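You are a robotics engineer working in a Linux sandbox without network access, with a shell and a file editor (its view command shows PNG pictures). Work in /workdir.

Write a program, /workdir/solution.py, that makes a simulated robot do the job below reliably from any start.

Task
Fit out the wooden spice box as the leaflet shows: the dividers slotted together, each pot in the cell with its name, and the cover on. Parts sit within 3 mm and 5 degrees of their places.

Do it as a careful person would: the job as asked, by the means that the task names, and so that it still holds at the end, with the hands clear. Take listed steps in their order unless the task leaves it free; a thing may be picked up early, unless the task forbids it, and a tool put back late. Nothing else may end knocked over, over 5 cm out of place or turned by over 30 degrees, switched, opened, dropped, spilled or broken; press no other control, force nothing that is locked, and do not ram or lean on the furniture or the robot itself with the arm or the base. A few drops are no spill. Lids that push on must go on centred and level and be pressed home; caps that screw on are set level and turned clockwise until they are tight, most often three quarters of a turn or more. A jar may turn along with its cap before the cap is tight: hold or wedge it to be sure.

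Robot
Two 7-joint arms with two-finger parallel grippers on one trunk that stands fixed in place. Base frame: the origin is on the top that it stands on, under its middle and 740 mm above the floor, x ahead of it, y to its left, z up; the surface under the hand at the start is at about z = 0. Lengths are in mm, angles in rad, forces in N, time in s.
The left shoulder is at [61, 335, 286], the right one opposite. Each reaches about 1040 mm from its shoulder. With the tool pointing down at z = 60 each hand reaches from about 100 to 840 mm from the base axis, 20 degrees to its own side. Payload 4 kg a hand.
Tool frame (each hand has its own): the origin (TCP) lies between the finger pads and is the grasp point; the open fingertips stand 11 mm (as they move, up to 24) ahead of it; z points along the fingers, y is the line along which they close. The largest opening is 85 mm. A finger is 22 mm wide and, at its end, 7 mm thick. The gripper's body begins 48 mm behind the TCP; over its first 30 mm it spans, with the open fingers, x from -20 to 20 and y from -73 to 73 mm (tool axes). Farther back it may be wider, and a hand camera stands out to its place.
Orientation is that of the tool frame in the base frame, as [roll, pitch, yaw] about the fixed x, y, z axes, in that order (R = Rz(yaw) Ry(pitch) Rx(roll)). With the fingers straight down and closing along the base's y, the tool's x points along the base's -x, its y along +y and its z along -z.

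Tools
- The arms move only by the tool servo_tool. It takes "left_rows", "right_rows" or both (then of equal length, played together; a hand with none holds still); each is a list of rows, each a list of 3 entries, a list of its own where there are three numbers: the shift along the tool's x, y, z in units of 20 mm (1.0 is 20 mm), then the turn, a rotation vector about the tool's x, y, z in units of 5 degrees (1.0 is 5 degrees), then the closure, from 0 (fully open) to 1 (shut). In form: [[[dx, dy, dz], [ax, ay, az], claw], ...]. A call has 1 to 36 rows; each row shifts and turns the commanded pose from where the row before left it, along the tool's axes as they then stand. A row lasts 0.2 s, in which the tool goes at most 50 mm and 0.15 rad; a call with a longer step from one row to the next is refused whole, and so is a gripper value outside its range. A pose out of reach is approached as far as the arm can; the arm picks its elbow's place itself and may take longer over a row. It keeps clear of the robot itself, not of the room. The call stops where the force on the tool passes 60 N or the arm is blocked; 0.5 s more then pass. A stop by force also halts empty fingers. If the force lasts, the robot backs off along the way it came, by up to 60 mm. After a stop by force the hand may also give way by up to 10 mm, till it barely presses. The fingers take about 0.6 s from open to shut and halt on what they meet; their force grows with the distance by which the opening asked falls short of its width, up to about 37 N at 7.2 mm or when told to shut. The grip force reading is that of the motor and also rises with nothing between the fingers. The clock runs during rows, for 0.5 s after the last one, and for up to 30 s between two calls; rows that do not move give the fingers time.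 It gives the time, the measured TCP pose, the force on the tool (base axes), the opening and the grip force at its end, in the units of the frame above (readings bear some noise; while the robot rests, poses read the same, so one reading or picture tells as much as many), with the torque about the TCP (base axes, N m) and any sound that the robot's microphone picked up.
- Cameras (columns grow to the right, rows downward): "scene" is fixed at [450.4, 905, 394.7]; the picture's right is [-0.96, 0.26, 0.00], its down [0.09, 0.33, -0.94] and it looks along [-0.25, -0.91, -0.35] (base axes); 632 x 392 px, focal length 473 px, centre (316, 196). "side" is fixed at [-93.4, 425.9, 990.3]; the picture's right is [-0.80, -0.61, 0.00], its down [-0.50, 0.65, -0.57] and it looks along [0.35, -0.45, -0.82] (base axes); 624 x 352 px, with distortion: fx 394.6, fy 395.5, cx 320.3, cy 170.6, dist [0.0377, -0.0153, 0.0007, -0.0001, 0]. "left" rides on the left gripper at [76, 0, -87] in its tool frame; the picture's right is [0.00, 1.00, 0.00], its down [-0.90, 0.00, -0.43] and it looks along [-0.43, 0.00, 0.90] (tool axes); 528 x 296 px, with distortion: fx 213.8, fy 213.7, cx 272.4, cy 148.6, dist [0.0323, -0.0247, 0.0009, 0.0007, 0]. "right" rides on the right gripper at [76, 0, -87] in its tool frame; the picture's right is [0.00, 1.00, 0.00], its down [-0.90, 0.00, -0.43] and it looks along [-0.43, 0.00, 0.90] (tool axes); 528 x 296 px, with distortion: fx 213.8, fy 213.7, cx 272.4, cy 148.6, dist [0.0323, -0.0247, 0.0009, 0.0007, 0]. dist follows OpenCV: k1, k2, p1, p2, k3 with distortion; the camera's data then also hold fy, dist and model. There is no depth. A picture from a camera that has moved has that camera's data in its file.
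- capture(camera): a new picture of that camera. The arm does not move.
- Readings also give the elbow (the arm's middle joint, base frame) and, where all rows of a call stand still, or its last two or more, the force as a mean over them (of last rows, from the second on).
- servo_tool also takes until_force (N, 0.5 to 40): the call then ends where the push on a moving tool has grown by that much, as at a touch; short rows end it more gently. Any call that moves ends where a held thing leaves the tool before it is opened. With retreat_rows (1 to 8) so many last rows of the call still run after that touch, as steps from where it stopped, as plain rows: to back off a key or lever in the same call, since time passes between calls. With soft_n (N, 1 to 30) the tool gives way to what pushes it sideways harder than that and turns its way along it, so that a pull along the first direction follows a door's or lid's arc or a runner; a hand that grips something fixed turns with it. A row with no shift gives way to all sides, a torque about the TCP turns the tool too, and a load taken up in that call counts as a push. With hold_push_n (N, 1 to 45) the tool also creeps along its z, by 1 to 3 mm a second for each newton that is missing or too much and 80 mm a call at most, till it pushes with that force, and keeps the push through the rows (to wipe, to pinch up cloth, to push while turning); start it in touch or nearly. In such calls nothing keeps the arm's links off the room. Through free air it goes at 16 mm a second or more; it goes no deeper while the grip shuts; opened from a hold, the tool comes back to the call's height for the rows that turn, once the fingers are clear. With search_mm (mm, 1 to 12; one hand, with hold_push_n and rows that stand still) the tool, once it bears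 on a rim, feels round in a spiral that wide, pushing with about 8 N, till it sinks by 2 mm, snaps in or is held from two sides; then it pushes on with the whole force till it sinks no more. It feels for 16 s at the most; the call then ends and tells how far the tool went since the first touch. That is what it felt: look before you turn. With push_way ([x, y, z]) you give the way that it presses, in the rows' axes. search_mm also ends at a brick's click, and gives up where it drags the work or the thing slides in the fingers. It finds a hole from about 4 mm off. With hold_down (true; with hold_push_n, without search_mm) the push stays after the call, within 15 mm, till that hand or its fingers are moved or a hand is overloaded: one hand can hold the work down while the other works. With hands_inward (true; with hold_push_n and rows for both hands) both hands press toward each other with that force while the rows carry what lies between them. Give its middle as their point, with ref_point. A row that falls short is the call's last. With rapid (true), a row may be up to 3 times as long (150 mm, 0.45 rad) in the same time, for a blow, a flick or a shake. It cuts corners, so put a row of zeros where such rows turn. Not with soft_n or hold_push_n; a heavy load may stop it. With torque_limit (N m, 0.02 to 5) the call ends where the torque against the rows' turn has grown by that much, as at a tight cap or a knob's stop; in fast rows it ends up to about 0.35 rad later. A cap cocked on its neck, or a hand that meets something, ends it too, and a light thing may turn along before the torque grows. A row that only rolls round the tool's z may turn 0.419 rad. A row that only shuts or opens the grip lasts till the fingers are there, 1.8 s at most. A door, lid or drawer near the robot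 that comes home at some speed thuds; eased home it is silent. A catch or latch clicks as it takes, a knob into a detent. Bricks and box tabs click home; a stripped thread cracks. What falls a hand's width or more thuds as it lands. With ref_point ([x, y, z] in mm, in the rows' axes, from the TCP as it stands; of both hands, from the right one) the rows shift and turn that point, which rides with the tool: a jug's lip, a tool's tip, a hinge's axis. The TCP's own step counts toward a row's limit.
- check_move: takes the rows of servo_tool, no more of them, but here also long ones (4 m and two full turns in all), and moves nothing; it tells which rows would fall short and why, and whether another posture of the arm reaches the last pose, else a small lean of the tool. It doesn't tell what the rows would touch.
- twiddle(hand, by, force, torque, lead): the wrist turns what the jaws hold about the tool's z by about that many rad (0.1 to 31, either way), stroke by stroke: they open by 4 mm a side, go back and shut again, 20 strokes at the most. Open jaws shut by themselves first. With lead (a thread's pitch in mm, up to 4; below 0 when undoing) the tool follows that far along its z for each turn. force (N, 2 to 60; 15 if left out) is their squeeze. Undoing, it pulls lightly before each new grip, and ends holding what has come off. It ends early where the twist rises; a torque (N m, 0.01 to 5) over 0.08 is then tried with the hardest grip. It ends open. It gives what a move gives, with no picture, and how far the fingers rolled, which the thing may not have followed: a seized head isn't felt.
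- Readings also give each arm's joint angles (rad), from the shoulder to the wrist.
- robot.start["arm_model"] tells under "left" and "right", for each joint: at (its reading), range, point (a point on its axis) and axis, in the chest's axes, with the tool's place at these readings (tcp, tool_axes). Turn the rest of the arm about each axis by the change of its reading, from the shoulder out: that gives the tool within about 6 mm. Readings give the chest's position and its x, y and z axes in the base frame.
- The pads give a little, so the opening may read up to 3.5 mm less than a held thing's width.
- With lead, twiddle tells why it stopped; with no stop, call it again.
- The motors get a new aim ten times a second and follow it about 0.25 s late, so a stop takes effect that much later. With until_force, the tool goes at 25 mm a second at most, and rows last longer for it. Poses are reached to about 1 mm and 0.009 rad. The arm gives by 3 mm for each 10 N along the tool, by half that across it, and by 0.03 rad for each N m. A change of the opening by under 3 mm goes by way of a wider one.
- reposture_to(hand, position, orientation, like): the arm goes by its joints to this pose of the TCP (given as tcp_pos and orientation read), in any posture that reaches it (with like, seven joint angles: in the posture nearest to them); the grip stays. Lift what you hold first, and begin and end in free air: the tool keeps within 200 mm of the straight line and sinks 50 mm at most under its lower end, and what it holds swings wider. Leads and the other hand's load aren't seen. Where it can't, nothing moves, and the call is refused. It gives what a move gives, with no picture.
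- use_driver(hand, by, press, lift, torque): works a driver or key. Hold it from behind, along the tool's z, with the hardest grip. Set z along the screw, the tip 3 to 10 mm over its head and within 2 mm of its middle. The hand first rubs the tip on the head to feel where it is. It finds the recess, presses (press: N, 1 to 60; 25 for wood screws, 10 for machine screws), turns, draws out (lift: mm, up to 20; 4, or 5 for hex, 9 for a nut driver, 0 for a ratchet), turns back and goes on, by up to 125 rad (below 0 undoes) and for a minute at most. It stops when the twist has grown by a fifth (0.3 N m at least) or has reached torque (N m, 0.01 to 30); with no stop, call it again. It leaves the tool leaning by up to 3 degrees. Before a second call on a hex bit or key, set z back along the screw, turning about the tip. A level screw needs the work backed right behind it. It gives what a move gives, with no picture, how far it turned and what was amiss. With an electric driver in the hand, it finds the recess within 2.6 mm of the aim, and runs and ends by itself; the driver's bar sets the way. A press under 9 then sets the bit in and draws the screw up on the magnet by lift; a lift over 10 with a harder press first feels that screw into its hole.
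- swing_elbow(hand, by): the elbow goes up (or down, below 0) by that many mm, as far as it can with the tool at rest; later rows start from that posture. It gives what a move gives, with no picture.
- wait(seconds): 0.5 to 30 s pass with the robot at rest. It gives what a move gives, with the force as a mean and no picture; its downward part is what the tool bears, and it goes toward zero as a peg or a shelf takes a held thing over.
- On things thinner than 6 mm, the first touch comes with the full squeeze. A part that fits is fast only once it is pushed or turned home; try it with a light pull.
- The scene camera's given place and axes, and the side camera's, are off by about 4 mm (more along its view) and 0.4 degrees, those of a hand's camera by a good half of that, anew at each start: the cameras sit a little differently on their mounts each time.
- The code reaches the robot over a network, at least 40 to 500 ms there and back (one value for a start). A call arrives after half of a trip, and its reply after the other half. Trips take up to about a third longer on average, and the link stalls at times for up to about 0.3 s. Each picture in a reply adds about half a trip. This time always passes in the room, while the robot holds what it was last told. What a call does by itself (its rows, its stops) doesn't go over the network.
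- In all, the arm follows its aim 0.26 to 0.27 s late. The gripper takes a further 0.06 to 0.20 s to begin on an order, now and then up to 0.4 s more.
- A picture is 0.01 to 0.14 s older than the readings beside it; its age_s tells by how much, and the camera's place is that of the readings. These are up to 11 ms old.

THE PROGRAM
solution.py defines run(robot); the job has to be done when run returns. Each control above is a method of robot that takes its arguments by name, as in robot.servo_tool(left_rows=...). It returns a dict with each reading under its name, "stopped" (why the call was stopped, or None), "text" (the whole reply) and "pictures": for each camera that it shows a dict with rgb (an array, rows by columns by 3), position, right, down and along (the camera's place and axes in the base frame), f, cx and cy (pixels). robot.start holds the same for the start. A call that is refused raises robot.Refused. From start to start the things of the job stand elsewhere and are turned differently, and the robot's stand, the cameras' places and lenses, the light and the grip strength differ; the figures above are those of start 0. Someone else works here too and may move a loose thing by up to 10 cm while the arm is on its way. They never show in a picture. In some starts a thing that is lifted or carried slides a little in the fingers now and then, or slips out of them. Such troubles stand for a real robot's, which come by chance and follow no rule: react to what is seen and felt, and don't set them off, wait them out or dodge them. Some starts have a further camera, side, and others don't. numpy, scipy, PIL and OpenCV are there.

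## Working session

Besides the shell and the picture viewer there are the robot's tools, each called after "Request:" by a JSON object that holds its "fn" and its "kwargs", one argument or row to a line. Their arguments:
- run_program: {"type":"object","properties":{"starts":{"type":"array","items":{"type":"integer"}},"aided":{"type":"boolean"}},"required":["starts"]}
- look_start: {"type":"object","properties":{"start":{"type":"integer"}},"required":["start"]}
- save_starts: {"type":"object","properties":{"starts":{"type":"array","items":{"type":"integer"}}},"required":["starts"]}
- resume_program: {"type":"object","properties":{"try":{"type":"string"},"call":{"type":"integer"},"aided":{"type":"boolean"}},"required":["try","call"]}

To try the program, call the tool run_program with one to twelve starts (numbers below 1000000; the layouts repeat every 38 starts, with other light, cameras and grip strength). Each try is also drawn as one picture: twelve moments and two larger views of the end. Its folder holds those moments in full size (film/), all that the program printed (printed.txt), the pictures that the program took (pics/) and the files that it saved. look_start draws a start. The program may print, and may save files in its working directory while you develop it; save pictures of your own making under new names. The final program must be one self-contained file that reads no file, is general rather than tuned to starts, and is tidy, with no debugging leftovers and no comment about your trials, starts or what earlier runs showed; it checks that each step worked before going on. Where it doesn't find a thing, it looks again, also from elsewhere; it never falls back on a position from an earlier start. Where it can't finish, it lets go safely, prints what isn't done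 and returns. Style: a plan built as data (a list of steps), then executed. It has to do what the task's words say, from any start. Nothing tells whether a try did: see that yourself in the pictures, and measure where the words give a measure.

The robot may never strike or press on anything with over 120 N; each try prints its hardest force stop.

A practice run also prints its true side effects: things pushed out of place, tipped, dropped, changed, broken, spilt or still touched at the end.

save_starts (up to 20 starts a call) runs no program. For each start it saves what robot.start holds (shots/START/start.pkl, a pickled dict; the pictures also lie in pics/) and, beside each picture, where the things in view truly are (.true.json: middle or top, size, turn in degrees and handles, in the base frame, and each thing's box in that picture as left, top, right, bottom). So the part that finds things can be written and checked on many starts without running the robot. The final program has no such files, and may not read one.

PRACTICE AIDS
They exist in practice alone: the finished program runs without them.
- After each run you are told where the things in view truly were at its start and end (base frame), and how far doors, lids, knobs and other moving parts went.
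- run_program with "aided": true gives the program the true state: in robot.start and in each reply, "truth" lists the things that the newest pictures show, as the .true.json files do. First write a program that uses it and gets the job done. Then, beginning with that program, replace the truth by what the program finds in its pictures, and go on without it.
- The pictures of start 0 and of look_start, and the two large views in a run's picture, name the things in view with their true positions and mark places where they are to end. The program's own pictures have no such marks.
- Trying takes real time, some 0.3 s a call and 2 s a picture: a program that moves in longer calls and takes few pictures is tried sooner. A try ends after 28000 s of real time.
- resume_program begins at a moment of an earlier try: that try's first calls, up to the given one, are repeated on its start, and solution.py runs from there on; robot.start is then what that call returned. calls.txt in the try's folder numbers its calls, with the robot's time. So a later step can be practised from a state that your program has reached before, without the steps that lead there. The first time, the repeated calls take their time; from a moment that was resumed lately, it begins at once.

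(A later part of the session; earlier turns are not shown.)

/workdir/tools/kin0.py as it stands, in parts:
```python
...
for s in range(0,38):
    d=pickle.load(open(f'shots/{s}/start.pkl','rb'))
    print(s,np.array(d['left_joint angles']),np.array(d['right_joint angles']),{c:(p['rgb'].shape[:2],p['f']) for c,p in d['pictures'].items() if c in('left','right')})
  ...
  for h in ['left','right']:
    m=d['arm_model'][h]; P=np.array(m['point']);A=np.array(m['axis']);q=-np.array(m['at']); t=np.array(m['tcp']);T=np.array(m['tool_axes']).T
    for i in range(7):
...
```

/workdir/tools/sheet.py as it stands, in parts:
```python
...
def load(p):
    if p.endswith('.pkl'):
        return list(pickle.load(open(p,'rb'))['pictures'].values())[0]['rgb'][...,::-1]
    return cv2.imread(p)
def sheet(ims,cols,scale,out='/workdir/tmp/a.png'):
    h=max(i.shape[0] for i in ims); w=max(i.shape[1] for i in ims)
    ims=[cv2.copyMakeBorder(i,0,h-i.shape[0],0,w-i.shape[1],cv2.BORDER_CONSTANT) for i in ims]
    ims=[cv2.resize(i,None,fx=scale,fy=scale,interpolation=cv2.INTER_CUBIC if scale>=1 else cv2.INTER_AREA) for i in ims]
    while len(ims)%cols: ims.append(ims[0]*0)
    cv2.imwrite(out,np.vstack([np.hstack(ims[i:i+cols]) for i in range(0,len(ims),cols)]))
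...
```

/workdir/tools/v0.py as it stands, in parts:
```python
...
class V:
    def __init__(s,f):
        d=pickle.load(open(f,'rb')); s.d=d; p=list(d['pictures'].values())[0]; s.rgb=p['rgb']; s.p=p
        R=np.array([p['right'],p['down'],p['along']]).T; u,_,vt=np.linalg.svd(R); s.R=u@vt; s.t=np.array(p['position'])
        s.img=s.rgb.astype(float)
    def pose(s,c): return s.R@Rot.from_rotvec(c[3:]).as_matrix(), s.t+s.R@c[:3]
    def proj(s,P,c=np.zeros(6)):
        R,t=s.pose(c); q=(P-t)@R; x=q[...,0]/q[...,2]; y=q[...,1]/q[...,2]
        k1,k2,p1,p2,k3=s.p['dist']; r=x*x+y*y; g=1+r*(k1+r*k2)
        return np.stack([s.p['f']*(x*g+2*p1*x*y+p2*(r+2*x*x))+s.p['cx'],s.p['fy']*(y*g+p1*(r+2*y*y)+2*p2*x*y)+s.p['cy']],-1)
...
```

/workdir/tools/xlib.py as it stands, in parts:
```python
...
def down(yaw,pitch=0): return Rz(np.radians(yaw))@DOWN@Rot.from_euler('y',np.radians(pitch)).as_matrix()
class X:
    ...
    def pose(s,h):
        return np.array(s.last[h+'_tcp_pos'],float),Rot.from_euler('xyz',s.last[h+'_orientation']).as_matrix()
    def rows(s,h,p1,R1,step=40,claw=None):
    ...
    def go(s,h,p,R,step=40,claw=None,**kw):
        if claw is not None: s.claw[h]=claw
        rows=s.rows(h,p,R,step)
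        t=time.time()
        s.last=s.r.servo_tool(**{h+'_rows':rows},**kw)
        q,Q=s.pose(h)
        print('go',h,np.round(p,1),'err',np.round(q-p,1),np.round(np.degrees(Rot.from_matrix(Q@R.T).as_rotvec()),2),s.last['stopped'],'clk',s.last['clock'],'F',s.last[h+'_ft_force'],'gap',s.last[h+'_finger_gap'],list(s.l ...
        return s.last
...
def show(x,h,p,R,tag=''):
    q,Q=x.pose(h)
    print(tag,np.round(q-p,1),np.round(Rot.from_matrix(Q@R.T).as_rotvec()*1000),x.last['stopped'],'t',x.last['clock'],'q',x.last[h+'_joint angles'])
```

View /workdir/tmp/a.png

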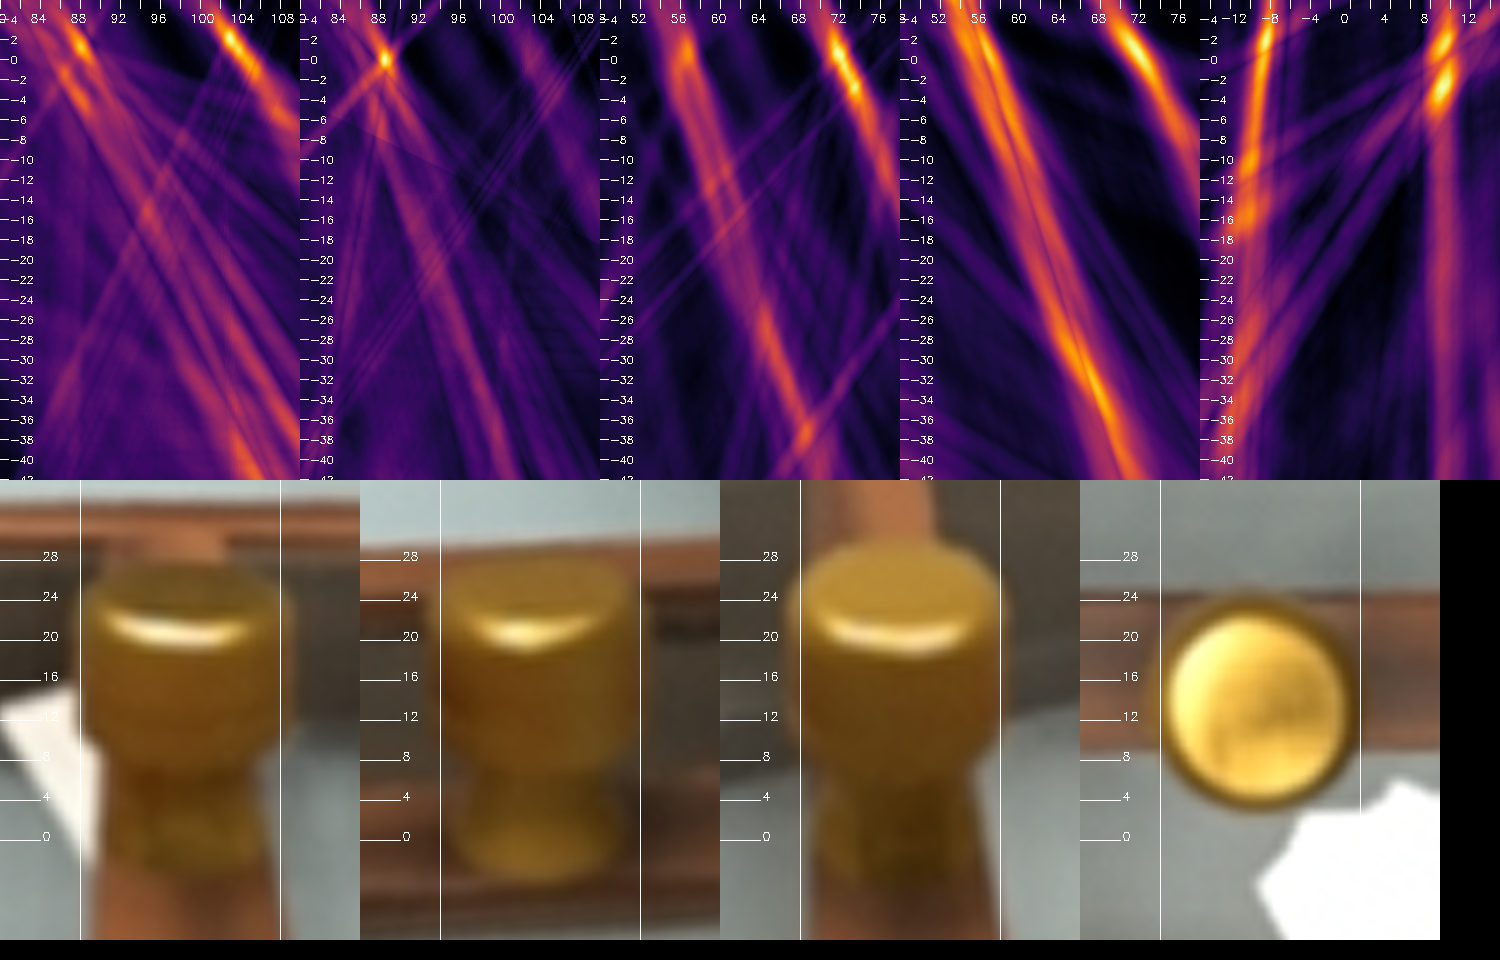

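```bash
cd /workdir; cat > tools/m5.py <<'E'
import sys; sys.path.insert(0,'tools')
from v0 import *; from sheet import sheet
def top(s,cam):
    d=pickle.load(open(f'shots/{s}/start.pkl','rb')); p=d['pictures'][cam]; v=V.__new__(V); v.p=dict(p); v.p.setdefault('fy',p['f']); v.p.setdefault('dist',[0]*5); v.rgb=p['rgb']
    v.R=np.array([p['right'],p['down'],p['along']]).T; v.t=np.array(p['position'])
    xs=np.arange(1300,-400,-4.); ys=np.arange(1000,-1200,-4.)
    Y,X=np.meshgrid(ys,xs); P=np.stack([X,Y,X*0],-1); q=(P-v.t)@v.R; uv=v.proj(P).astype(np.float32); uv[(q[...,2]<10)|(np.hypot(q[...,0],q[...,1])>1.5*q[...,2])]=-10
    im=cv2.remap(v.rgb,uv[...,0],uv[...,1],cv2.INTER_LINEAR)[...,::-1].copy()
    for x in range(-200,1300,200): cv2.putText(im,str(x),(0,(1300-x)//4),0,.35,(0,255,255)); im[(1300-x)//4,::3]=(0,255,255)
    for y in range(-1000,1000,200): cv2.putText(im,str(y),((1000-y)//4,12),0,.35,(0,255,255)); im[::3,(1000-y)//4]=(0,255,255)
    cv2.putText(im,f'{s}',(5,415),0,.7,(255,255,255)); return im
sheet([top(1,'side'),top(8,'side'),top(4,'side'),top(30,'side'),top(33,'side'),top(37,'side')],3,1.1)
for s in [0,1,2,3,4,5]:
    d=pickle.load(open(f'shots/{s}/start.pkl','rb'))
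    for h in ['left','right']:
        R=Rot.from_euler('xyz',d[h+'_orientation']).as_matrix(); print(h,R.T@(d['pictures'][h]['position']-np.array(d[h+'_tcp_pos'])),R.T@d['pictures'][h]['along'],end=' ')
    print()
E
python3 tools/m5.py
```

```text
left [ 75.7    -0.607 -87.1  ] [-0.429  0.001  0.903] right [ 75.83   -0.806 -85.351] [-0.428  0.     0.904] 
left [ 75.9     0.597 -87.   ] [-0.43  -0.001  0.903] right [ 75.8     0.595 -85.2  ] [-0.43  -0.001  0.903] 
left [ 76.8    -0.006 -86.8  ] [-0.431  0.001  0.902] right [ 76.03    0.152 -85.252] [-0.431  0.002  0.902] 
left [ 76.7     0.267 -87.2  ] [-0.431 -0.     0.902] right [ 76.      0.695 -85.   ] [-0.43  -0.     0.903] 
left [ 76.1    -0.121 -87.1  ] [-0.43  -0.     0.903] right [ 76.33    0.31  -85.153] [-0.429 -0.001  0.903] 
left [ 75.4     0.679 -87.2  ] [-0.43   0.001  0.903] right [ 75.1     0.881 -84.999] [-0.431 -0.001  0.903] 
```

View /workdir/tmp/a.png

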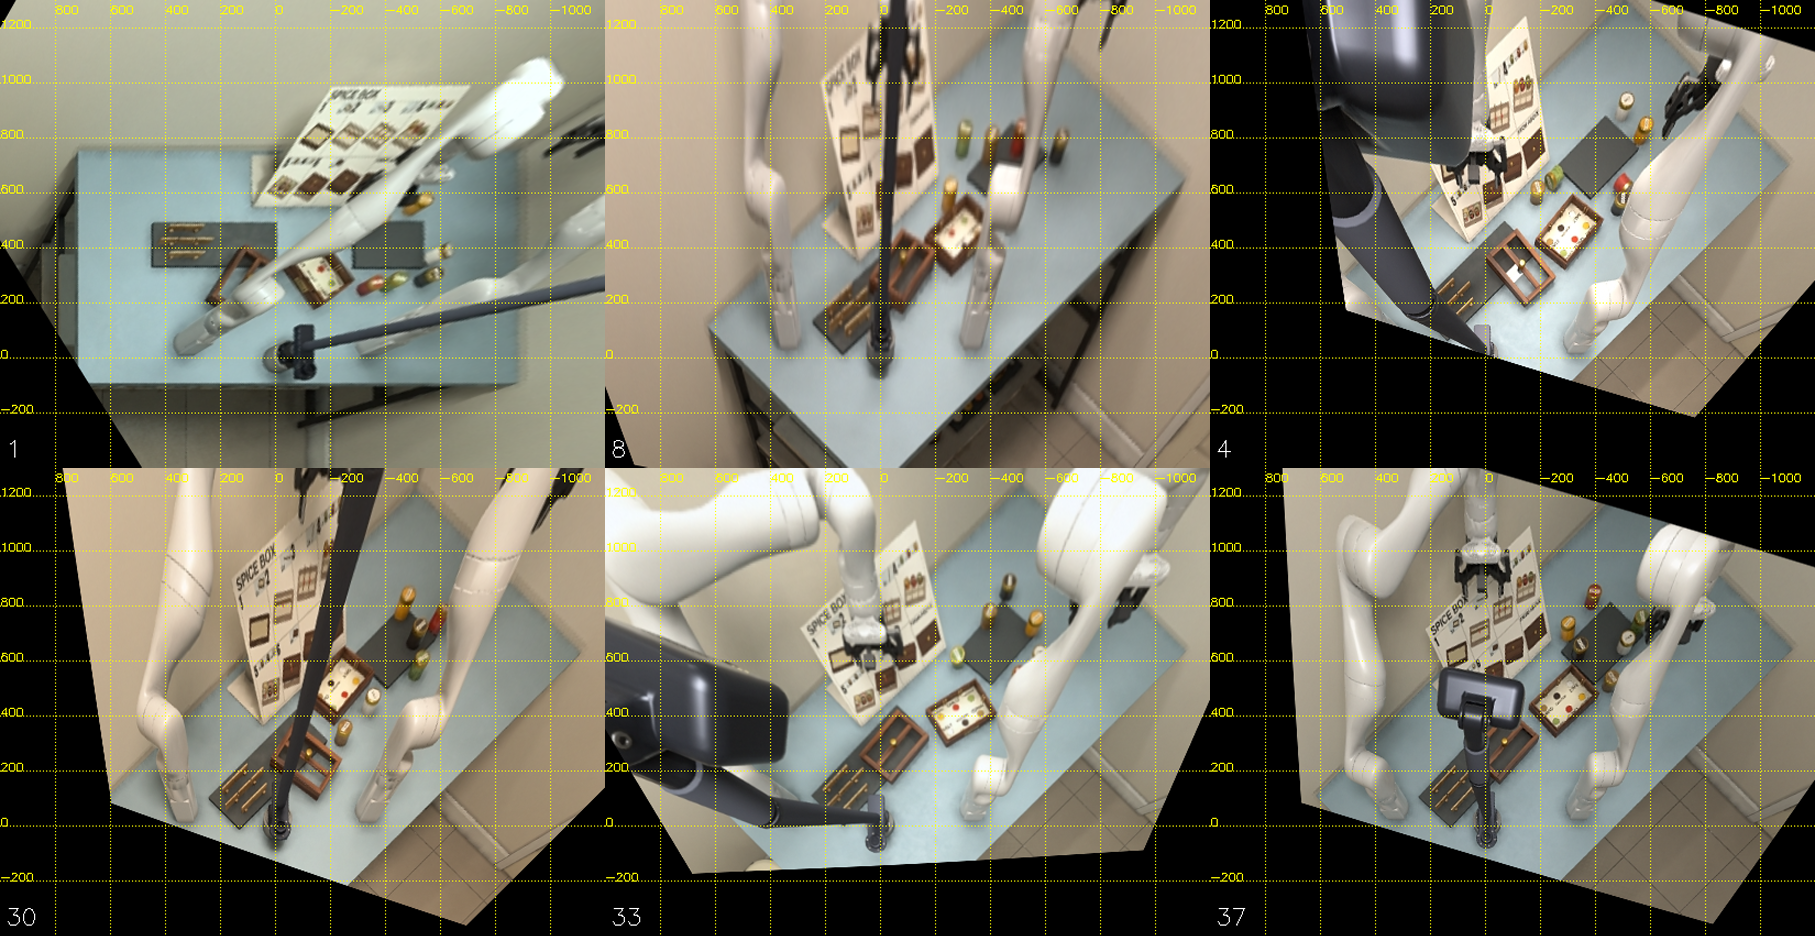

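```bash
cd /workdir; python3 - <<'E'
import sys; sys.path.insert(0,'tools')
from v0 import *
o=[]
for f in sorted(glob.glob('runs/006_start2/x_[bcd]*.pkl')):
    v=V(f); d=v.d['read']; R=Rot.from_euler('xyz',d['left_orientation']).as_matrix()
    o.append(np.r_[R.T@(v.t-d['left_tcp_pos']),Rot.from_matrix(R.T@v.R).as_rotvec()*1000])
o=np.array(o); print(o[:8],o.mean(0),o.std(0))
E
cat tools/xlib.py > solution.py; cat >> solution.py <<'E'
def run(robot):
    x=X(robot); h='left'
    Z=[[0,0,0],[0,0,0],0]
    x.go(h,[400,50,330],down(60)); 
    p=np.array([400,250,80.]);R=down(137)
    x.last=robot.servo_tool(left_rows=x.rows(h,p,R)+[Z,Z]); show(x,h,p,R,'move')
    def step(d,r,tag,n=1,**kw):
        x.last=robot.servo_tool(left_rows=[[list(R.T@np.array(d)/20),list(R.T@np.array(r)/5),x.claw[h]]]*n,**kw)
        q,Q=x.pose(h); print(tag,np.round(q-p,1),np.round(Rot.from_matrix(Q@R.T).as_rotvec()*1000),x.last['stopped'],x.last['left_ft_force'],x.last['left_wrist_torque'],x.last['clock'])
    for i in range(10): step([.3,0,0],[0,0,0],'x+.3')
    for i in range(6): step([-.3,0,0],[0,0,0],'x-.3')
    for i in range(9): step([0,0,0],[0,0,.15],'rz+.15')
    for i in range(6): step([0,0,0],[0,0,-.15],'rz-.15')
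    x.claw[h]=1; step([0,0,0],[0,0,0],'shut')
    p=np.array([420,160,60.]); x.go(h,p,R)
    step([0,0,-4],[0,0,0],'touch',10,until_force=3); print(x.last['text'])
    step([0,0,0],[0,0,0],'zero',3)
    for i in range(3): step([0,0,-1],[0,0,0],'z-1')
    for i in range(4): step([1,0,0],[0,0,0],'x+1')
    for i in range(3): step([0,0,1],[0,0,0],'z+1')
    step([0,0,0],[0,0,0],'hold',5,hold_push_n=4); print(x.last['text'][-300:])
    step([0,0,0],[0,0,0],'zero',3)
    step([0,0,1],[0,0,0],'z+1')
    step([0,0,20],[0,0,0],'z+20')
E
```

```text
[[  75.144   -0.211  -87.522 -347.285 -348.006 1543.342]
 [  75.438   -0.17   -87.108 -347.203 -350.006 1542.583]
 [  75.35     0.394  -87.341 -346.953 -349.706 1542.333]
 [  75.293    0.598  -87.263 -347.031 -351.261 1542.827]
 [  75.737    0.622  -87.389 -349.415 -350.038 1543.807]
 [  75.572    0.532  -87.266 -347.466 -351.121 1543.224]
 [  75.994    0.114  -87.263 -350.626 -350.469 1541.258]
 [  75.793    0.575  -87.188 -349.708 -351.071 1542.688]] [  75.665    0.195  -87.098 -348.647 -349.618 1542.963] [0.392 0.392 0.193 1.549 1.311 0.743]
```

Request:
{"fn": "run_program", "kwargs": {
  "starts": [2]
}}

```text
start 2: the program ran to its end; ended at 54 s after 51 calls; force stops 0; side effects: none; picture: runs/007_start2/film.png
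truly, at the start (base frame, mm): wooden spice box middle [335.0, -130.0, 19.0], turned -90.0 degrees; long divider middle [421.0, 348.0, 25.0], turned -89.0 degrees; short divider middle [373.0, 347.0, 25.0], turned -89.0 degrees; short divider middle [469.0, 349.0, 25.0], turned -89.0 degrees; turmeric pot middle [490.0, -409.0, 36.0], turned -96.0 degrees; chilli pot middle [373.0, -552.0, 24.0], turned 74.0 degrees; cardamom pot middle [478.0, -328.0, 36.0], turned -145.0 degrees; salt pot middle [281.0, -334.0, 24.0], turned -12.0 degrees; mustard pot middle [509.0, -549.0, 24.0], turned 2.0 degrees; cumin pot middle [372.0, -344.0, 36.0], turned 31.0 degrees; glazed cover middle [263.0, 116.0, 37.0], turned -162.0 degrees; spice box leaflet middle [638.0, -19.0, 133.0], turned -89.0 degrees; jar board middle [415.0, -400.0, 6.0], turned -90.0 degrees; divider board middle [423.0, 228.0, 11.0], turned -89.0 degrees
truly, at the end (base frame, mm): wooden spice box middle [335.0, -130.0, 19.0], turned -90.0 degrees; long divider middle [421.0, 348.0, 25.0], turned -89.0 degrees; short divider middle [373.0, 347.0, 25.0], turned -89.0 degrees; short divider middle [469.0, 349.0, 25.0], turned -89.0 degrees; turmeric pot middle [490.0, -409.0, 36.0], turned -96.0 degrees; chilli pot middle [373.0, -552.0, 24.0], turned 74.0 degrees; cardamom pot middle [478.0, -328.0, 36.0], turned -145.0 degrees; salt pot middle [281.0, -334.0, 24.0], turned -12.0 degrees; mustard pot middle [509.0, -549.0, 24.0], turned 2.0 degrees; cumin pot middle [372.0, -344.0, 36.0], turned 31.0 degrees; glazed cover middle [263.0, 116.0, 37.0], turned -162.0 degrees; divider board middle [423.0, 228.0, 11.0], turned -89.0 degrees; spice box leaflet middle [638.0, -19.0, 133.0], turned -89.0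 degrees; jar board middle [415.0, -400.0, 6.0], turned -90.0 degrees

clock: 38.6
left_tcp_pos: [419.6, 159.7, 35.7]
left_orientation: [-3.136, 0.0, -0.752]
left_ft_force: [-0.7, -0.4, 0.6]
left_wrist_torque: [0.0, 0.01, -0.01]
left_finger_gap: 0.0
left_grasp_force: 28.2
left_joint angles: [0.518, 0.639, 0.105, 2.021, -0.124, 0.485, 0.429]
left_elbow: [281.5, 208.7, 622.9]
right_tcp_pos: [409.8, -357.4, 332.2]
right_orientation: [-3.141, 0.002, 3.139]
right_ft_force: [-0.3, 0.2, 0.9]
right_wrist_torque: [0.0, 0.0, -0.02]
right_finger_gap: 85.4
right_grasp_force: 0.0
right_joint angles: [1.976, -0.661, 1.318, 1.698, 0.639, 1.623, 2.459]
right_elbow: [167.7, -558.1, 618.8]
left joints allow a turn about the tool's z of: [3.84, -4.538]
chest position: [0.1, -0.0, 285.7]
chest axes: [[1.0, 0.0, 0.0], [0.0, 1.0, 0.0], [0.0, 0.0, 1.0]]
stopped in row 8 (left hand): the force on the tool changed by as much as was asked; the commanded pose now lies on the row's line, as far along as the tool got
zero [  0.   -0.4 -24.2] [ 3. -5. -2.] None [0.2, -0.1, 0.6] [0.0, -0.01, 0.03] 39.9
z-1 [  0.   -0.4 -24.3] [ 3. -5. -2.] None [-0.3, -0.2, 1.6] [0.02, 0.0, 0.0] 40.8
z-1 [  0.   -0.4 -24.3] [ 3. -5. -2.] None [-0.4, 0.1, 5.2] [0.01, 0.04, 0.02] 41.7
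z-1 [  0.   -0.4 -24.3] [ 3. -5. -2.] None [-0.8, 0.9, 7.0] [0.02, 0.08, 0.04] 42.6
x+1 [  0.   -0.4 -24.3] [ 3. -2. -2.] None [-3.3, 0.7, 8.2] [-0.01, 0.11, 0.04] 43.5
x+1 [  0.1  -0.4 -24.3] [ 1. -1. -2.] None [-5.2, 0.3, 9.3] [0.0, 0.11, 0.03] 44.4
x+1 [  0.2  -0.5 -24.3] [ 1.  2. -2.] None [-6.4, -0.3, 9.1] [-0.04, 0.11, 0.04] 45.4
x+1 [  0.2  -0.4 -24.3] [ 1.  2. -4.] None [-6.9, -0.7, 9.9] [-0.07, 0.11, 0.0] 46.3
z+1 [  1.2  -0.2 -24.1] [ 1.  2. -6.] None [-5.1, 0.2, 7.5] [-0.06, 0.04, -0.05] 47.2
z+1 [  1.2  -0.3 -24.1] [ 1. -1. -4.] None [-3.3, 0.5, 3.0] [-0.02, 0.08, -0.03] 48.1
z+1 [  4.    0.  -24.2] [ 2. -5. -2.] None [0.6, -0.3, 0.9] [0.02, -0.02, 0.05] 49.0
hold [  4.   -0.3 -24.3] [ 2. -5. -2.] None [-0.8, 0.9, 4.0] [0.03, 0.04, -0.01] 50.7
4
right_grasp_force: 0.0
right_joint angles: [1.976, -0.661, 1.318, 1.698, 0.639, 1.623, 2.459]
right_elbow: [167.7, -558.1, 618.8]
left joints allow a turn about the tool's z of: [3.84, -4.538]
chest position: [0.1, -0.0, 285.7]
chest axes: [[1.0, 0.0, 0.0001], [0.0, 1.0, 0.0], [-0.0001, 0.0, 1.0]]
zero [  4.   -0.3 -24.3] [ 2. -5. -2.] None [0.0, 1.1, 4.8] [0.03, 0.04, 0.0] 52.0
z+1 [  4.   -0.3 -24.3] [ 2. -5. -2.] None [0.4, 1.2, 3.0] [0.02, 0.07, 0.04] 53.0
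z+20 [ 3.3 -0.6 -4.4] [ 2. -5. -2.] None [0.5, 0.4, 0.5] [0.01, 0.01, 0.01] 53.9
```

```bash
cd /workdir; grep -v '^\(left_\|right_\|chest\|clock\)' runs/007_start2/printed.txt | head -42
```

```text
go left [400  50 330] err [-0.2 -0.2 -0.2] [ 0.05 -0.26  0.19] None clk 2.3 F [-0.4, 0.4, -0.3] gap 85.4 [] 2.0s
move [-0.2 -0.3 -0.3] [-4.  9. -3.] None t 5.4 q [0.309, 0.473, 0.113, 2.14, -0.11, 0.543, 0.641]
x+.3 [-0.1 -0.5 -0.2] [-4.  9. -3.] None [-0.5, -0.6, 0.5] [0.0, -0.03, 0.0] 6.3
x+.3 [-0.2 -0.4 -0.2] [-4.  9. -3.] None [0.9, 0.1, -0.9] [0.03, -0.01, 0.0] 7.2
x+.3 [ 0.8 -0.1  0. ] [-4.  9. -3.] None [-0.3, -0.7, 0.3] [-0.01, 0.02, 0.01] 8.1
x+.3 [ 0.8 -0.2 -0.1] [-4.  9. -3.] None [0.4, -0.4, -0.5] [-0.02, 0.01, -0.01] 9.0
x+.3 [ 0.8 -0.2  0. ] [-4.  9. -3.] None [-0.6, -0.6, 0.6] [0.01, 0.01, 0.01] 9.9
x+.3 [ 0.8 -0.2 -0.1] [-4.  9. -3.] None [-0.3, -1.1, -0.2] [0.0, -0.01, -0.02] 10.8
x+.3 [ 1.6 -0.1 -0.3] [-4.  9. -3.] None [0.3, 0.1, 1.8] [0.02, -0.01, 0.01] 11.7
x+.3 [ 1.6 -0.1 -0.3] [-4.  9. -3.] None [0.7, -0.2, 0.1] [-0.01, -0.01, -0.01] 12.6
x+.3 [ 1.6 -0.1 -0.3] [-4.  9. -3.] None [-0.8, -0.1, -0.7] [0.04, 0.0, 0.01] 13.5
x+.3 [ 2.7  0.2 -0.2] [-4.  9. -3.] None [-0.7, 0.0, -1.1] [-0.03, 0.01, 0.03] 14.4
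x-.3 [ 2.6  0.1 -0.3] [-4.  9. -3.] None [-0.6, 0.0, 0.6] [0.03, 0.01, 0.0] 15.3
x-.3 [ 1.6  0.2 -0.4] [-4.  9. -3.] None [0.4, -0.2, -0.7] [-0.01, 0.0, 0.01] 16.2
x-.3 [ 2.1  0.3 -0.4] [-4.  9. -3.] None [-0.2, 1.0, 0.0] [-0.04, -0.03, 0.02] 17.1
x-.3 [ 1.3  0.1 -0.6] [-4.  9. -3.] None [-0.1, 0.9, -0.3] [0.04, 0.0, -0.03] 18.0
x-.3 [ 1.3  0.1 -0.6] [-4.  9. -3.] None [0.5, 0.6, 0.1] [0.02, 0.01, -0.02] 18.9
x-.3 [ 1.2  0.2 -0.6] [-4.  9. -3.] None [0.2, -0.1, 0.2] [0.0, -0.01, 0.02] 19.8
rz+.15 [ 1.3  0.2 -0.6] [-4.  9. -3.] None [-0.1, -0.5, -0.6] [-0.01, -0.01, 0.01] 20.7
rz+.15 [ 1.3  0.2 -0.6] [-4.  9. -3.] None [-0.4, 0.8, 0.5] [-0.02, 0.03, 0.02] 21.6
rz+.15 [ 1.2  0.1 -0.6] [-4.  9.  6.] None [0.4, 0.5, 0.3] [0.04, 0.02, -0.01] 22.5
rz+.15 [ 1.3  0.2 -0.6] [-4.  9.  6.] None [-0.2, 0.9, 0.9] [0.0, -0.01, -0.05] 23.4
rz+.15 [ 1.3  0.1 -0.6] [-4.  9.  6.] None [-1.4, -0.2, 0.4] [-0.03, 0.05, -0.01] 24.4
rz+.15 [ 0.1 -0.2 -0.7] [-4.  9. 14.] None [-0.2, -0.5, -0.2] [0.01, -0.02, 0.01] 25.3
rz+.15 [ 0.1 -0.2 -0.6] [-4.  9. 14.] None [0.3, 1.1, -0.8] [0.01, 0.0, -0.01] 26.2
rz+.15 [ 0.1 -0.2 -0.7] [-4.  9. 14.] None [0.2, -0.5, 0.2] [-0.02, 0.0, 0.0] 27.1
rz+.15 [ 0.1 -0.2 -0.7] [-4.  9. 23.] None [0.2, -0.9, 0.0] [-0.01, 0.01, 0.02] 28.0
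rz-.15 [ 0.1 -0.2 -0.7] [-4.  9. 23.] None [0.0, 0.3, -0.2] [-0.02, 0.02, -0.02] 28.9
rz-.15 [ 0.1 -0.2 -0.7] [-4.  8. 15.] None [0.0, 0.0, 0.5] [0.03, 0.0, 0.02] 29.8
rz-.15 [1.  0.2 0.5] [-4.  8. 15.] None [-0.1, -0.7, -0.2] [-0.03, 0.01, 0.01] 30.7
rz-.15 [1.  0.1 0.4] [-4.  8. 15.] None [0.0, -0.5, 0.3] [0.02, 0.02, 0.0] 31.6
rz-.15 [ 1.2  0.3 -0.9] [-4.  9.  6.] None [-0.4, -0.8, -0.5] [0.02, 0.0, -0.01] 32.5
rz-.15 [ 1.2  0.3 -0.8] [-4.  9.  6.] None [-0.5, -0.8, 0.1] [-0.03, 0.03, 0.02] 33.4
shut [ 0.8  0.3 -0.7] [-4.  9.  6.] None [0.2, 0.3, -0.2] [0.0, -0.02, 0.01] 34.9
go left [420. 160.  60.] err [ 0.2 -0.3  0. ] [ 0.32 -0.3  -0.09] None clk 36.3 F [0.3, 0.8, 1.1] gap 0.0 [] 1.2s
touch [ -0.4  -0.3 -24.3] [ 4. -4. -2.] stopped in row 8 (left hand): the force on the tool changed by as much as was asked; the commanded pose now lies on the row's line, as far along as the tool got [-0.7, -0.4, 0.6] [0.0, 0.01, -0.01] 38.6
left joints allow a turn about the tool's z of: [3.84, -4.538]
stopped in row 8 (left hand): the force on the tool changed by as much as was asked; the commanded pose now lies on the row's line, as far along as the tool got
zero [  0.   -0.4 -24.2] [ 3. -5. -2.] None [0.2, -0.1, 0.6] [0.0, -0.01, 0.03] 39.9
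z-1 [  0.   -0.4 -24.3] [ 3. -5. -2.] None [-0.3, -0.2, 1.6] [0.02, 0.0, 0.0] 40.8
z-1 [  0.   -0.4 -24.3] [ 3. -5. -2.] None [-0.4, 0.1, 5.2] [0.01, 0.04, 0.02] 41.7
z-1 [  0.   -0.4 -24.3] [ 3. -5. -2.] None [-0.8, 0.9, 7.0] [0.02, 0.08, 0.04] 42.6
```

```bash
cd /workdir; mkdir -p src; cat > src/a_head.py <<'E'
"""Fit out the spice box: slot the dividers in, set the six pots in their cells, put the cover on.

Everything is found with the hand cameras. Poses are 4 x 4 matrices in the base frame, lengths
are in mm and angles in rad. The job is the list PLAN at the end of this file.
"""
import itertools

import cv2
import numpy as np
from scipy.ndimage import gaussian_filter1d, maximum_filter
from scipy.spatial.transform import Rotation

# ---------------------------------------------------------------------------------------------
# The parts. The frames of the box, the cover and the pots lie in the middle of their undersides,
# that of a divider in the middle of its top edge; x runs along the long side or the lettering.
# ---------------------------------------------------------------------------------------------
BOX_OUTER, BOX_LIP, BOX_INNER = (104.0, 72.0), (98.5, 66.5), (94.0, 62.0)     # half sizes
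FLOOR_Z, SHOULDER_Z, GUIDE_Z, LIP_Z = 8.0, 30.0, 34.0, 38.0
DOT_RADIUS, DOT_OFFSET = 12.2, -0.95
DIVIDER_HEIGHT, DIVIDER_THICKNESS = 26.0, 4.0
DIVIDER_HALF = {"long": 93.5, "short": 61.5}
RACK_PITCH, BOARD_Z = 48.0, 12.0
POT_RADIUS, POT_HEIGHT, LID_HEIGHT, WINDOW_RADIUS = 25.0, 48.0, 11.0, 21.5
COVER_WINDOW, COVER_BAR, COVER_HEIGHT = (88.3, 56.5), 9.0, 35.0
KNOB_RADIUS, KNOB_TOP = 11.0, 59.0
LEAFLET_HALF, LEAFLET_FOOT, LEAFLET_LEAN, LEAFLET_HEIGHT = 210.0, 193.0, 153.0, 265.0
CELLS = {"turmeric": (-64.0, 32.0), "chilli": (0.0, 32.0), "cardamom": (64.0, 32.0),
         "salt": (-64.0, -32.0), "mustard": (0.0, -32.0), "cumin": (64.0, -32.0)}


class Trouble(Exception):
    """A step did not go as planned."""


# ---------------------------------------------------------------------------------------------
# Geometry
# ---------------------------------------------------------------------------------------------
DEG = np.pi / 180
DOWN = np.diag([-1.0, 1.0, -1.0, 1.0])


def shift(x=0.0, y=0.0, z=0.0):
    pose = np.eye(4)
    pose[:3, 3] = x, y, z
    return pose


def turn(x=0.0, y=0.0, z=0.0):
    pose = np.eye(4)
    pose[:3, :3] = cv2.Rodrigues(np.array([x, y, z], float))[0]
    return pose


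def twist(six):
    """The pose of a shift and a rotation vector."""
    return shift(*six[:3]) @ turn(*six[3:])


def untwist(pose):
    return np.r_[pose[:3, 3], Rotation.from_matrix(pose[:3, :3]).as_rotvec()]


def inverse(pose):
    return np.linalg.inv(pose)


def carry(pose, points):
    return np.asarray(points, float) @ pose[:3, :3].T + pose[:3, 3]


def unit(vectors):
    return vectors / (np.linalg.norm(vectors, axis=-1, keepdims=True) + 1e-12)


def wrap(angle):
    return (angle + np.pi) % (2 * np.pi) - np.pi


def yaw_of(pose):
    return np.arctan2(pose[1, 0], pose[0, 0])


def tilt_of(pose):
    return np.arccos(np.clip(pose[2, 2], -1, 1))


def flat(x, y, z, yaw):
    return shift(x, y, z) @ turn(z=yaw)


def pointing_down(point, yaw, lean=0.0):
    """A tool pose; a positive lean swings the fingers toward the camera's side."""
    return flat(*point, yaw) @ DOWN @ turn(y=lean)


def yaw_and_swing(tool):
    """Split a tool's orientation into its turn about the vertical and its lean."""
    quat = Rotation.from_matrix(DOWN[:3, :3] @ tool[:3, :3]).as_quat()
    yaw = -2 * np.arctan2(quat[2], quat[3])
    return yaw, untwist(DOWN @ turn(z=-yaw) @ tool)[3:]


def grid(*axes):
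    return np.stack(np.meshgrid(*axes, indexing="ij"), -1).reshape(-1, len(axes))


E
cat > src/d_arm.py <<'E'
# ---------------------------------------------------------------------------------------------
# Room to move: solids measured against a hand made of balls
# ---------------------------------------------------------------------------------------------
def block(pose, low, high):
    """The distance function of a cuboid."""
    into = inverse(pose @ shift(*np.add(low, high) / 2))
    half = np.subtract(high, low) / 2

    def distance(points):
        over = np.abs(carry(into, points)) - half
        return np.linalg.norm(np.maximum(over, 0), axis=-1) + np.minimum(over.max(-1), 0)
    return distance


def cylinder(pose, radius, height):
    into = inverse(pose @ shift(z=height / 2))

    def distance(points):
        local = carry(into, points)
        over = np.stack([np.hypot(local[..., 0], local[..., 1]) - radius,
                         np.abs(local[..., 2]) - height / 2], -1)
        return np.linalg.norm(np.maximum(over, 0), axis=-1) + np.minimum(over.max(-1), 0)
    return distance


def capsule(start, end, radius):
    start, along = np.array(start, float), np.subtract(end, start)

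    def distance(points):
        share = np.clip((points - start) @ along / (along @ along), 0, 1)
        return np.linalg.norm(points - start - share[..., None] * along, axis=-1) - radius
    return distance


def wall(normal, offset):
    return lambda points: offset - points @ np.array(normal, float)


def fingertip(gap):
    """How far the fingertips stand ahead of the TCP at this opening."""
    return float(np.interp(gap, [0, 25, 50, 70, 85], [23.8, 22.8, 19.8, 15.5, 11.0]))


def hand_balls(gap):
    """Fingers, links, body, camera and wrist as rows of x, y, z, radius, margins included."""
    tip = fingertip(gap)
    balls = [(x, side * (gap / 2 + r), tip - back, r)
             for side in (-1, 1) for x in (-7.5, 0, 7.5)
             for back, r in ((4, 4), (10, 4.5), (17, 5.5), (25, 7), (34, 9))]
    balls += [(0, side * (gap / 2 + out), z, 24)
              for side in (-1, 1) for out, z in ((10, -42), (14, -60), (0, -75))]
    balls += [(0, 0, -70, 26), (0, 0, -105, 48), (0, 0, -145, 58), (0, 0, -200, 56),
              (0, 0, -255, 56), (0, 0, -310, 64)]
    balls += [(84, 0, -100, 34), (55, 0, -125, 34), (-45, 0, -130, 32),
              (55, -25, -175, 34), (55, 25, -175, 34)]
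    return np.array(balls, float)


# ---------------------------------------------------------------------------------------------
# An arm
# ---------------------------------------------------------------------------------------------
OPEN = 85.0
ROW_MM, ROW_RAD, MAX_ROWS = 45.0, 0.14, 34
GRID_MM, GRID_RAD = 1.0, 0.5 * DEG              # the finest steps that the arm takes
CAMERA_AT = np.array([76.0, 0.0, -87.0])


class Arm:
    def __init__(self, robot, side):
        self.robot, self.side = robot, side
        self.reading = robot.start
        self.opening = OPEN
        self.load = np.zeros((0, 4))            # balls round what is held, in the tool frame
        self.eye = Eye()
        model = robot.start["arm_model"][side]
        points = np.vstack([model["point"], model["tcp"]]) + robot.start["chest position"]
        self.shoulder = np.r_[points[0, :2], points[1, 2]]
        links = np.diff(points[[1, 3, 5, 7]], axis=0)
        self.upper, self.fore, self.hand = np.linalg.norm(links, axis=1)
        self.signs = np.ones(7)
        self.signs[::2] = np.sign((np.array(model["axis"])[::2] * np.vstack([[0, 0, 1], links])).sum(1))

    # -- readings --
    @property
    def pose(self):
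        pose = shift(*self.reading[self.side + "_tcp_pos"])
        pose[:3, :3] = Rotation.from_euler("xyz", self.reading[self.side + "_orientation"]).as_matrix()
        return pose

    @property
    def gap(self):
        return self.reading[self.side + "_finger_gap"]

    @property
    def force(self):
        return np.array(self.reading[self.side + "_ft_force"])

    @property
    def torque(self):
        return np.array(self.reading[self.side + "_wrist_torque"])

    def solids(self):
        """This arm as something that the other one has to keep away from."""
        pose, elbow = self.pose, self.reading[self.side + "_elbow"]
        return [capsule(self.shoulder, elbow, 65), capsule(elbow, self.wrist(pose), 65),
                capsule(self.wrist(pose), carry(pose, [0, 0, -40]), 80),
                capsule(carry(pose, CAMERA_AT), carry(pose, [0, 0, -150]), 45)]

    # -- kinematics, with the elbow up --
    def wrist(self, pose):
        return pose[..., :3, 3] - self.hand * pose[..., :3, 2]

    def bearing(self, point):
        return np.arctan2(point[1] - self.shoulder[1], point[0] - self.shoulder[0])

    def roll(self, pose):
        """The tool's turn about the vertical, counted from the middle of the wrist's range."""
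        return wrap(yaw_and_swing(pose)[0] - self.bearing(self.wrist(pose)) - np.pi)

    def bend(self, wrist):
        """Shoulder and elbow angles that bring the wrist to these points."""
        out = wrist - self.shoulder
        span = np.linalg.norm(out, axis=-1)
        elbow = np.arccos(np.clip((span ** 2 - self.upper ** 2 - self.fore ** 2)
                                  / (2 * self.upper * self.fore), -1, 1))
        lift = np.arccos(out[..., 2] / span) - np.arctan2(self.fore * np.sin(elbow),
                                                          self.upper + self.fore * np.cos(elbow))
        return lift, elbow

    def elbow(self, wrist):
        lift = self.bend(wrist)[0][..., None]
        outward = unit((wrist - self.shoulder) * [1, 1, 0])
        return self.shoulder + self.upper * (np.sin(lift) * outward + np.cos(lift) * [0, 0, 1])

    def joints(self, pose):
        wrist = self.wrist(pose)
        lift, elbow = self.bend(wrist)
        rest = (turn(y=-lift - elbow) @ turn(z=-self.bearing(wrist)) @ pose @ turn(z=np.pi))[:3, :3]
        way = 1.0 if rest[0, 2] >= 0 else -1.0
        fifth = np.arctan2(way * rest[1, 2], way * rest[0, 2])
        sixth = way * np.arccos(np.clip(rest[2, 2], -1, 1))
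        seventh = np.arctan2(way * rest[2, 1], -way * rest[2, 0])
        return self.signs * [self.bearing(wrist), lift, 0, elbow, fifth, sixth, seventh]

    def reaches(self, poses):
        """Which of these poses leave the elbow and the wrist short of their ends."""
        wrist = self.wrist(poses)
        elbow = self.bend(wrist)[1]
        folded = (unit(wrist - self.elbow(wrist)) * poses[..., :3, 2]).sum(-1)
        return (elbow > 0.35) & (elbow < 2.46) & (folded > np.cos(1.95))

    def room(self, poses, solids, gap=None, load=None):
        """The least clearance from the solids of the hand, its load and the forearm at each pose."""
        balls = np.vstack([hand_balls(self.gap if gap is None else gap),
                           self.load if load is None else load])
        centres = np.einsum("nij,kj->nki", poses[:, :3, :3], balls[:, :3]) + poses[:, None, :3, 3]
        wrist = self.wrist(poses)
        forearm = [wrist + share * (self.elbow(wrist) - wrist) for share in (0.3, 0.65, 1.0)]
        centres = np.concatenate([centres, np.stack(forearm, 1)], 1)
        radii = np.r_[balls[:, 3], 60, 60, 70]
        return np.min([(solid(centres) - radii).min(1) for solid in solids], axis=0)

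    # -- paths --
    def sweep(self, start, end, round_base):
        """Poses from start to end, straight or round the arm's base, turning the way the wrist can."""
        ends = []
        for pose in (start, end):
            bearing = self.bearing(self.wrist(pose))
            wrist = self.wrist(pose)
            place = ([bearing, np.hypot(*(wrist - self.shoulder)[:2]), pose[2, 3]] if round_base
                     else pose[:3, 3])
            ends.append(np.r_[place, bearing + np.pi + self.roll(pose), yaw_and_swing(pose)[1]])
        poses = []
        for state in np.linspace(*ends, 25):
            pose = flat(*state[:4]) @ DOWN @ turn(*state[4:])
            if round_base:
                pose[:2, 3] = (self.shoulder[:2] + self.hand * pose[:2, 2]
                               + state[1] * np.array([np.cos(state[0]), np.sin(state[0])]))
            poses.append(pose)
        return poses

    def route(self, start, end, solids):
        """The lowest clear path between two poses, or None."""
        ends = self.room(np.array([start, end]), solids)
        for height in (0, 110, 140, 180, 240, 300, 380):
            if 0 < height <= min(start[2, 3], end[2, 3]):
                continue
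            rise, fall = max(height - start[2, 3], 0), max(height - end[2, 3], 0)
            for round_base in (False, True):
                poses = np.array([shift(z=z) @ start for z in np.linspace(0, rise, 8)]
                                 + self.sweep(shift(z=rise) @ start, shift(z=fall) @ end, round_base)
                                 + [shift(z=z) @ end for z in np.linspace(fall, 0, 8)])
                away = np.linalg.norm(poses[:, None, :3, 3] - [start[:3, 3], end[:3, 3]], axis=-1)
                needed = np.minimum(12, (ends - 1 + 0.15 * np.maximum(away - 40, 0)).min(1))
                if (self.room(poses, solids) >= needed).all() and self.reaches(poses[away.min(1) > 25]).all():
                    return poses
        return None

    # -- moves --
    def rows(self, steps):
        claw = float(np.clip(1 - self.opening / OPEN, 0, 1))
        return [[(step[:3] / 20).tolist(), (step[3:] / (5 * DEG)).tolist(), claw] for step in steps]

    def send(self, steps, **options):
        """Play steps given in the tool's axes; return why the call was stopped, if it was."""
        self.reading = self.robot.servo_tool(**{self.side + "_rows": self.rows(steps)}, **options)
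        return self.reading["stopped"]

    @staticmethod
    def paced(poses, speed):
        """Steps along the poses that keep within a row's limits and start and end gently."""
        parts = np.array([untwist(inverse(a) @ b) for a, b in zip(poses, poses[1:])])
        effort = np.r_[0, np.cumsum(1e-9 + np.maximum(np.linalg.norm(parts[:, :3], axis=1) / ROW_MM,
                                                      np.linalg.norm(parts[:, 3:], axis=1) / ROW_RAD))]
        count = int(np.ceil(effort[-1] / speed)) + 1
        pace = np.minimum(np.minimum(np.arange(count), np.arange(count)[::-1]) + 1, 2)
        marks = [poses[0]]
        for at in np.cumsum(pace) / pace.sum() * effort[-1]:
            k = min(np.searchsorted(effort, at) - 1, len(parts) - 1)
            marks.append(poses[k] @ twist(parts[k] * (at - effort[k]) / (effort[k + 1] - effort[k])))
        return [untwist(inverse(a) @ b) for a, b in zip(marks, marks[1:])]

    def follow(self, poses, speed=1.0):
        steps = self.paced(poses, speed) + [np.zeros(6)]
        for first in range(0, len(steps), MAX_ROWS):
            stopped = self.send(steps[first:first + MAX_ROWS])
            if stopped:
                raise Trouble(f"the {self.side} arm was stopped: {stopped}")

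    def at(self, pose, mm=8.0, angle=2.5 * DEG):
        error = untwist(inverse(pose) @ self.pose)
        return np.linalg.norm(error[:3]) < mm and np.linalg.norm(error[3:]) < angle

    def go(self, pose, solids):
        """Travel through free air to a pose."""
        for _ in range(3):
            poses = self.route(self.pose, pose, solids)
            if poses is None:
                raise Trouble(f"the {self.side} arm has no clear way")
            self.follow(poses, 0.8 if len(self.load) else 1.0)
            if self.at(pose):
                return
        raise Trouble(f"the {self.side} arm fell short")

    def slide(self, pose, speed=0.6):
        """Go straight to a nearby pose."""
        self.follow([self.pose, pose], speed)

    def straighten(self, pose):
        """Go by the joints to a pose in free air, with the elbow up and the wrist unwound."""
        self.reading = self.robot.reposture_to(
            hand=self.side, position=pose[:3, 3].tolist(), like=self.joints(pose).tolist(),
            orientation=Rotation.from_matrix(pose[:3, :3]).as_euler("xyz").tolist())

    def set_opening(self, opening):
        self.opening = opening
        self.send([np.zeros(6)])

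    def look(self):
        return View(self.robot.capture(camera=self.side)["pictures"][self.side], self.eye, self.pose, self.gap)


E
cat > src/dev_collect.py <<'E'
class Eye: pass
class View:
    def __init__(s,*a): pass
def run(robot):
    import json,time
    T={}
    def upd(r):
        tr=r.get('truth') or []
        if isinstance(tr,dict): tr=tr.get('things',[])
        for t in tr: T[(t['name'],tuple(t['centre']))]=t
    upd(robot.start)
    L,R=Arm(robot,'left'),Arm(robot,'right'); log=[]
    def snap(a,tag):
        r=robot.capture(camera=a.side); upd(r)
        log.append(dict(tag=tag,side=a.side,pose=a.pose,gap=a.gap,pic=r['pictures'][a.side],q=a.reading[a.side+'_joint angles']))
        print(tag,a.side,a.reading[a.side+'_joint angles'],np.round(a.joints(a.pose),2),a.reading['clock'])
    floor=[wall([0,0,-1],0)]
    for a,p in((R,(350,-524,430)),(L,(300,100,430))):
        s=a.pose; up=shift(z=380-s[2,3])@s; up[0,3]=min(up[0,3],400)
        a.follow([s,shift(z=330-min(330,s[2,3]))@s,up])
        goal=pointing_down(p,90*DEG)
        if np.abs(np.array(a.reading[a.side+'_joint angles'])-a.joints(a.pose))[:6].max()>0.7: a.straighten(goal); print('straightened',a.side)
        else: a.go(goal,floor)
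        snap(a,'survey')
    L.go(pointing_down((300,170,440),90*DEG,-20*DEG),floor); snap(L,'survey')
    parkL=pointing_down((440,-45,700),135*DEG,60*DEG); parkR=pointing_down((350,-524,430),90*DEG)
    L.go(parkL,floor); print('park',L.reading['left_joint angles'],L.reading['left_elbow'])
    R.go(pointing_down((350,-224,430),90*DEG),floor); snap(R,'survey')
    def P(t): return flat(t['centre'][0],t['centre'][1],t['foot_top_z'][0],t['yaw']*DEG)
    def get(n): return [t for t in T.values() if n in t['name']]
    def solids(a):
        o=floor+(L if a is R else R).solids()+[cylinder(shift(60,s*330),55,300) for s in(-1,1)]+[cylinder(shift(),70,100),capsule([0,0,80],[-200,0,900],45)]
        for t in T.values():
            h=np.array(t['size'])/2
            if 'leaflet' in t['name']:
                F=P(t)@shift(y=-96.5); o+=[block(F@turn(x=-30*DEG),[-210,0,0],[210,200,306]),wall(F[:3,1],F[:3,1]@F[:3,3]+215)]
            else: o.append(block(P(t),[-h[0],-h[1],0],[h[0],h[1],t['foot_top_z'][1]-t['foot_top_z'][0]]))
        return o
    def view(target,h,tag,yaws=None,arms=None):
        best=None
        for a in arms:
            S=solids(a); c=[]
            for lean in (0,-20,20,-40,40):
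                for y in (np.arange(0,360,30)*DEG if yaws is None else yaws):
                    p=pointing_down(target,y,lean*DEG)@shift(-76+0.16*h,0,87-h)
                    if abs(a.roll(p))<2.6: c.append((abs(lean)/10+abs(a.roll(p)-a.roll(a.pose))*.5,p))
            c.sort(key=lambda z:z[0]); ps=np.array([p for _,p in c]); ok=a.reaches(ps)&(a.room(ps,S)>5)
            for (cost,p),k in zip(c,ok):
                if k and (best is None or cost<best[0]-1): best=(cost,a,p); break
        if best is None: print('NO VIEW',tag); return
        _,a,p=best
        o,pk=(L,parkL) if a is R else (R,parkR)
        try:
            if not o.at(pk): o.go(pk,solids(o))
            a.go(p,solids(a)); snap(a,tag); return a
        except Trouble as e: print('TROUBLE',tag,e,a.reading[a.side+'_joint angles'],np.round(a.joints(p),2))
    b=get('wooden spice box')[0]; by=b['yaw']*DEG
    for y in (90,270): view([*b['centre'][:2],20],215,'box',[by+y*DEG+d for d in(0,-.5,.5)],[R])
    for t in get(' pot'):
        a=view(t['centre'],200,t['name'],None,[R])
        if a: view(t['centre'],200,t['name'],[yaw_and_swing(a.pose)[0]+d for d in (1.5,-1.5)],[R])
    c=get('cover')[0]; d=get('long')[0]
    for y in (90,0): view([*c['centre'][:2],45],230,'cover',[(c['yaw']+y+k)*DEG for k in (0,180)],[L,R])
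    for y in (90,0): view(d['centre'],200,'dividers',[(d['yaw']+y+k)*DEG for k in (0,180)],[L,R])
    import pickle; pickle.dump(dict(log=log,truth=list(T.values())),open('data.pkl','wb'))
E
cat src/a_head.py src/d_arm.py src/dev_collect.py > solution.py
```

```text
(no output)
```

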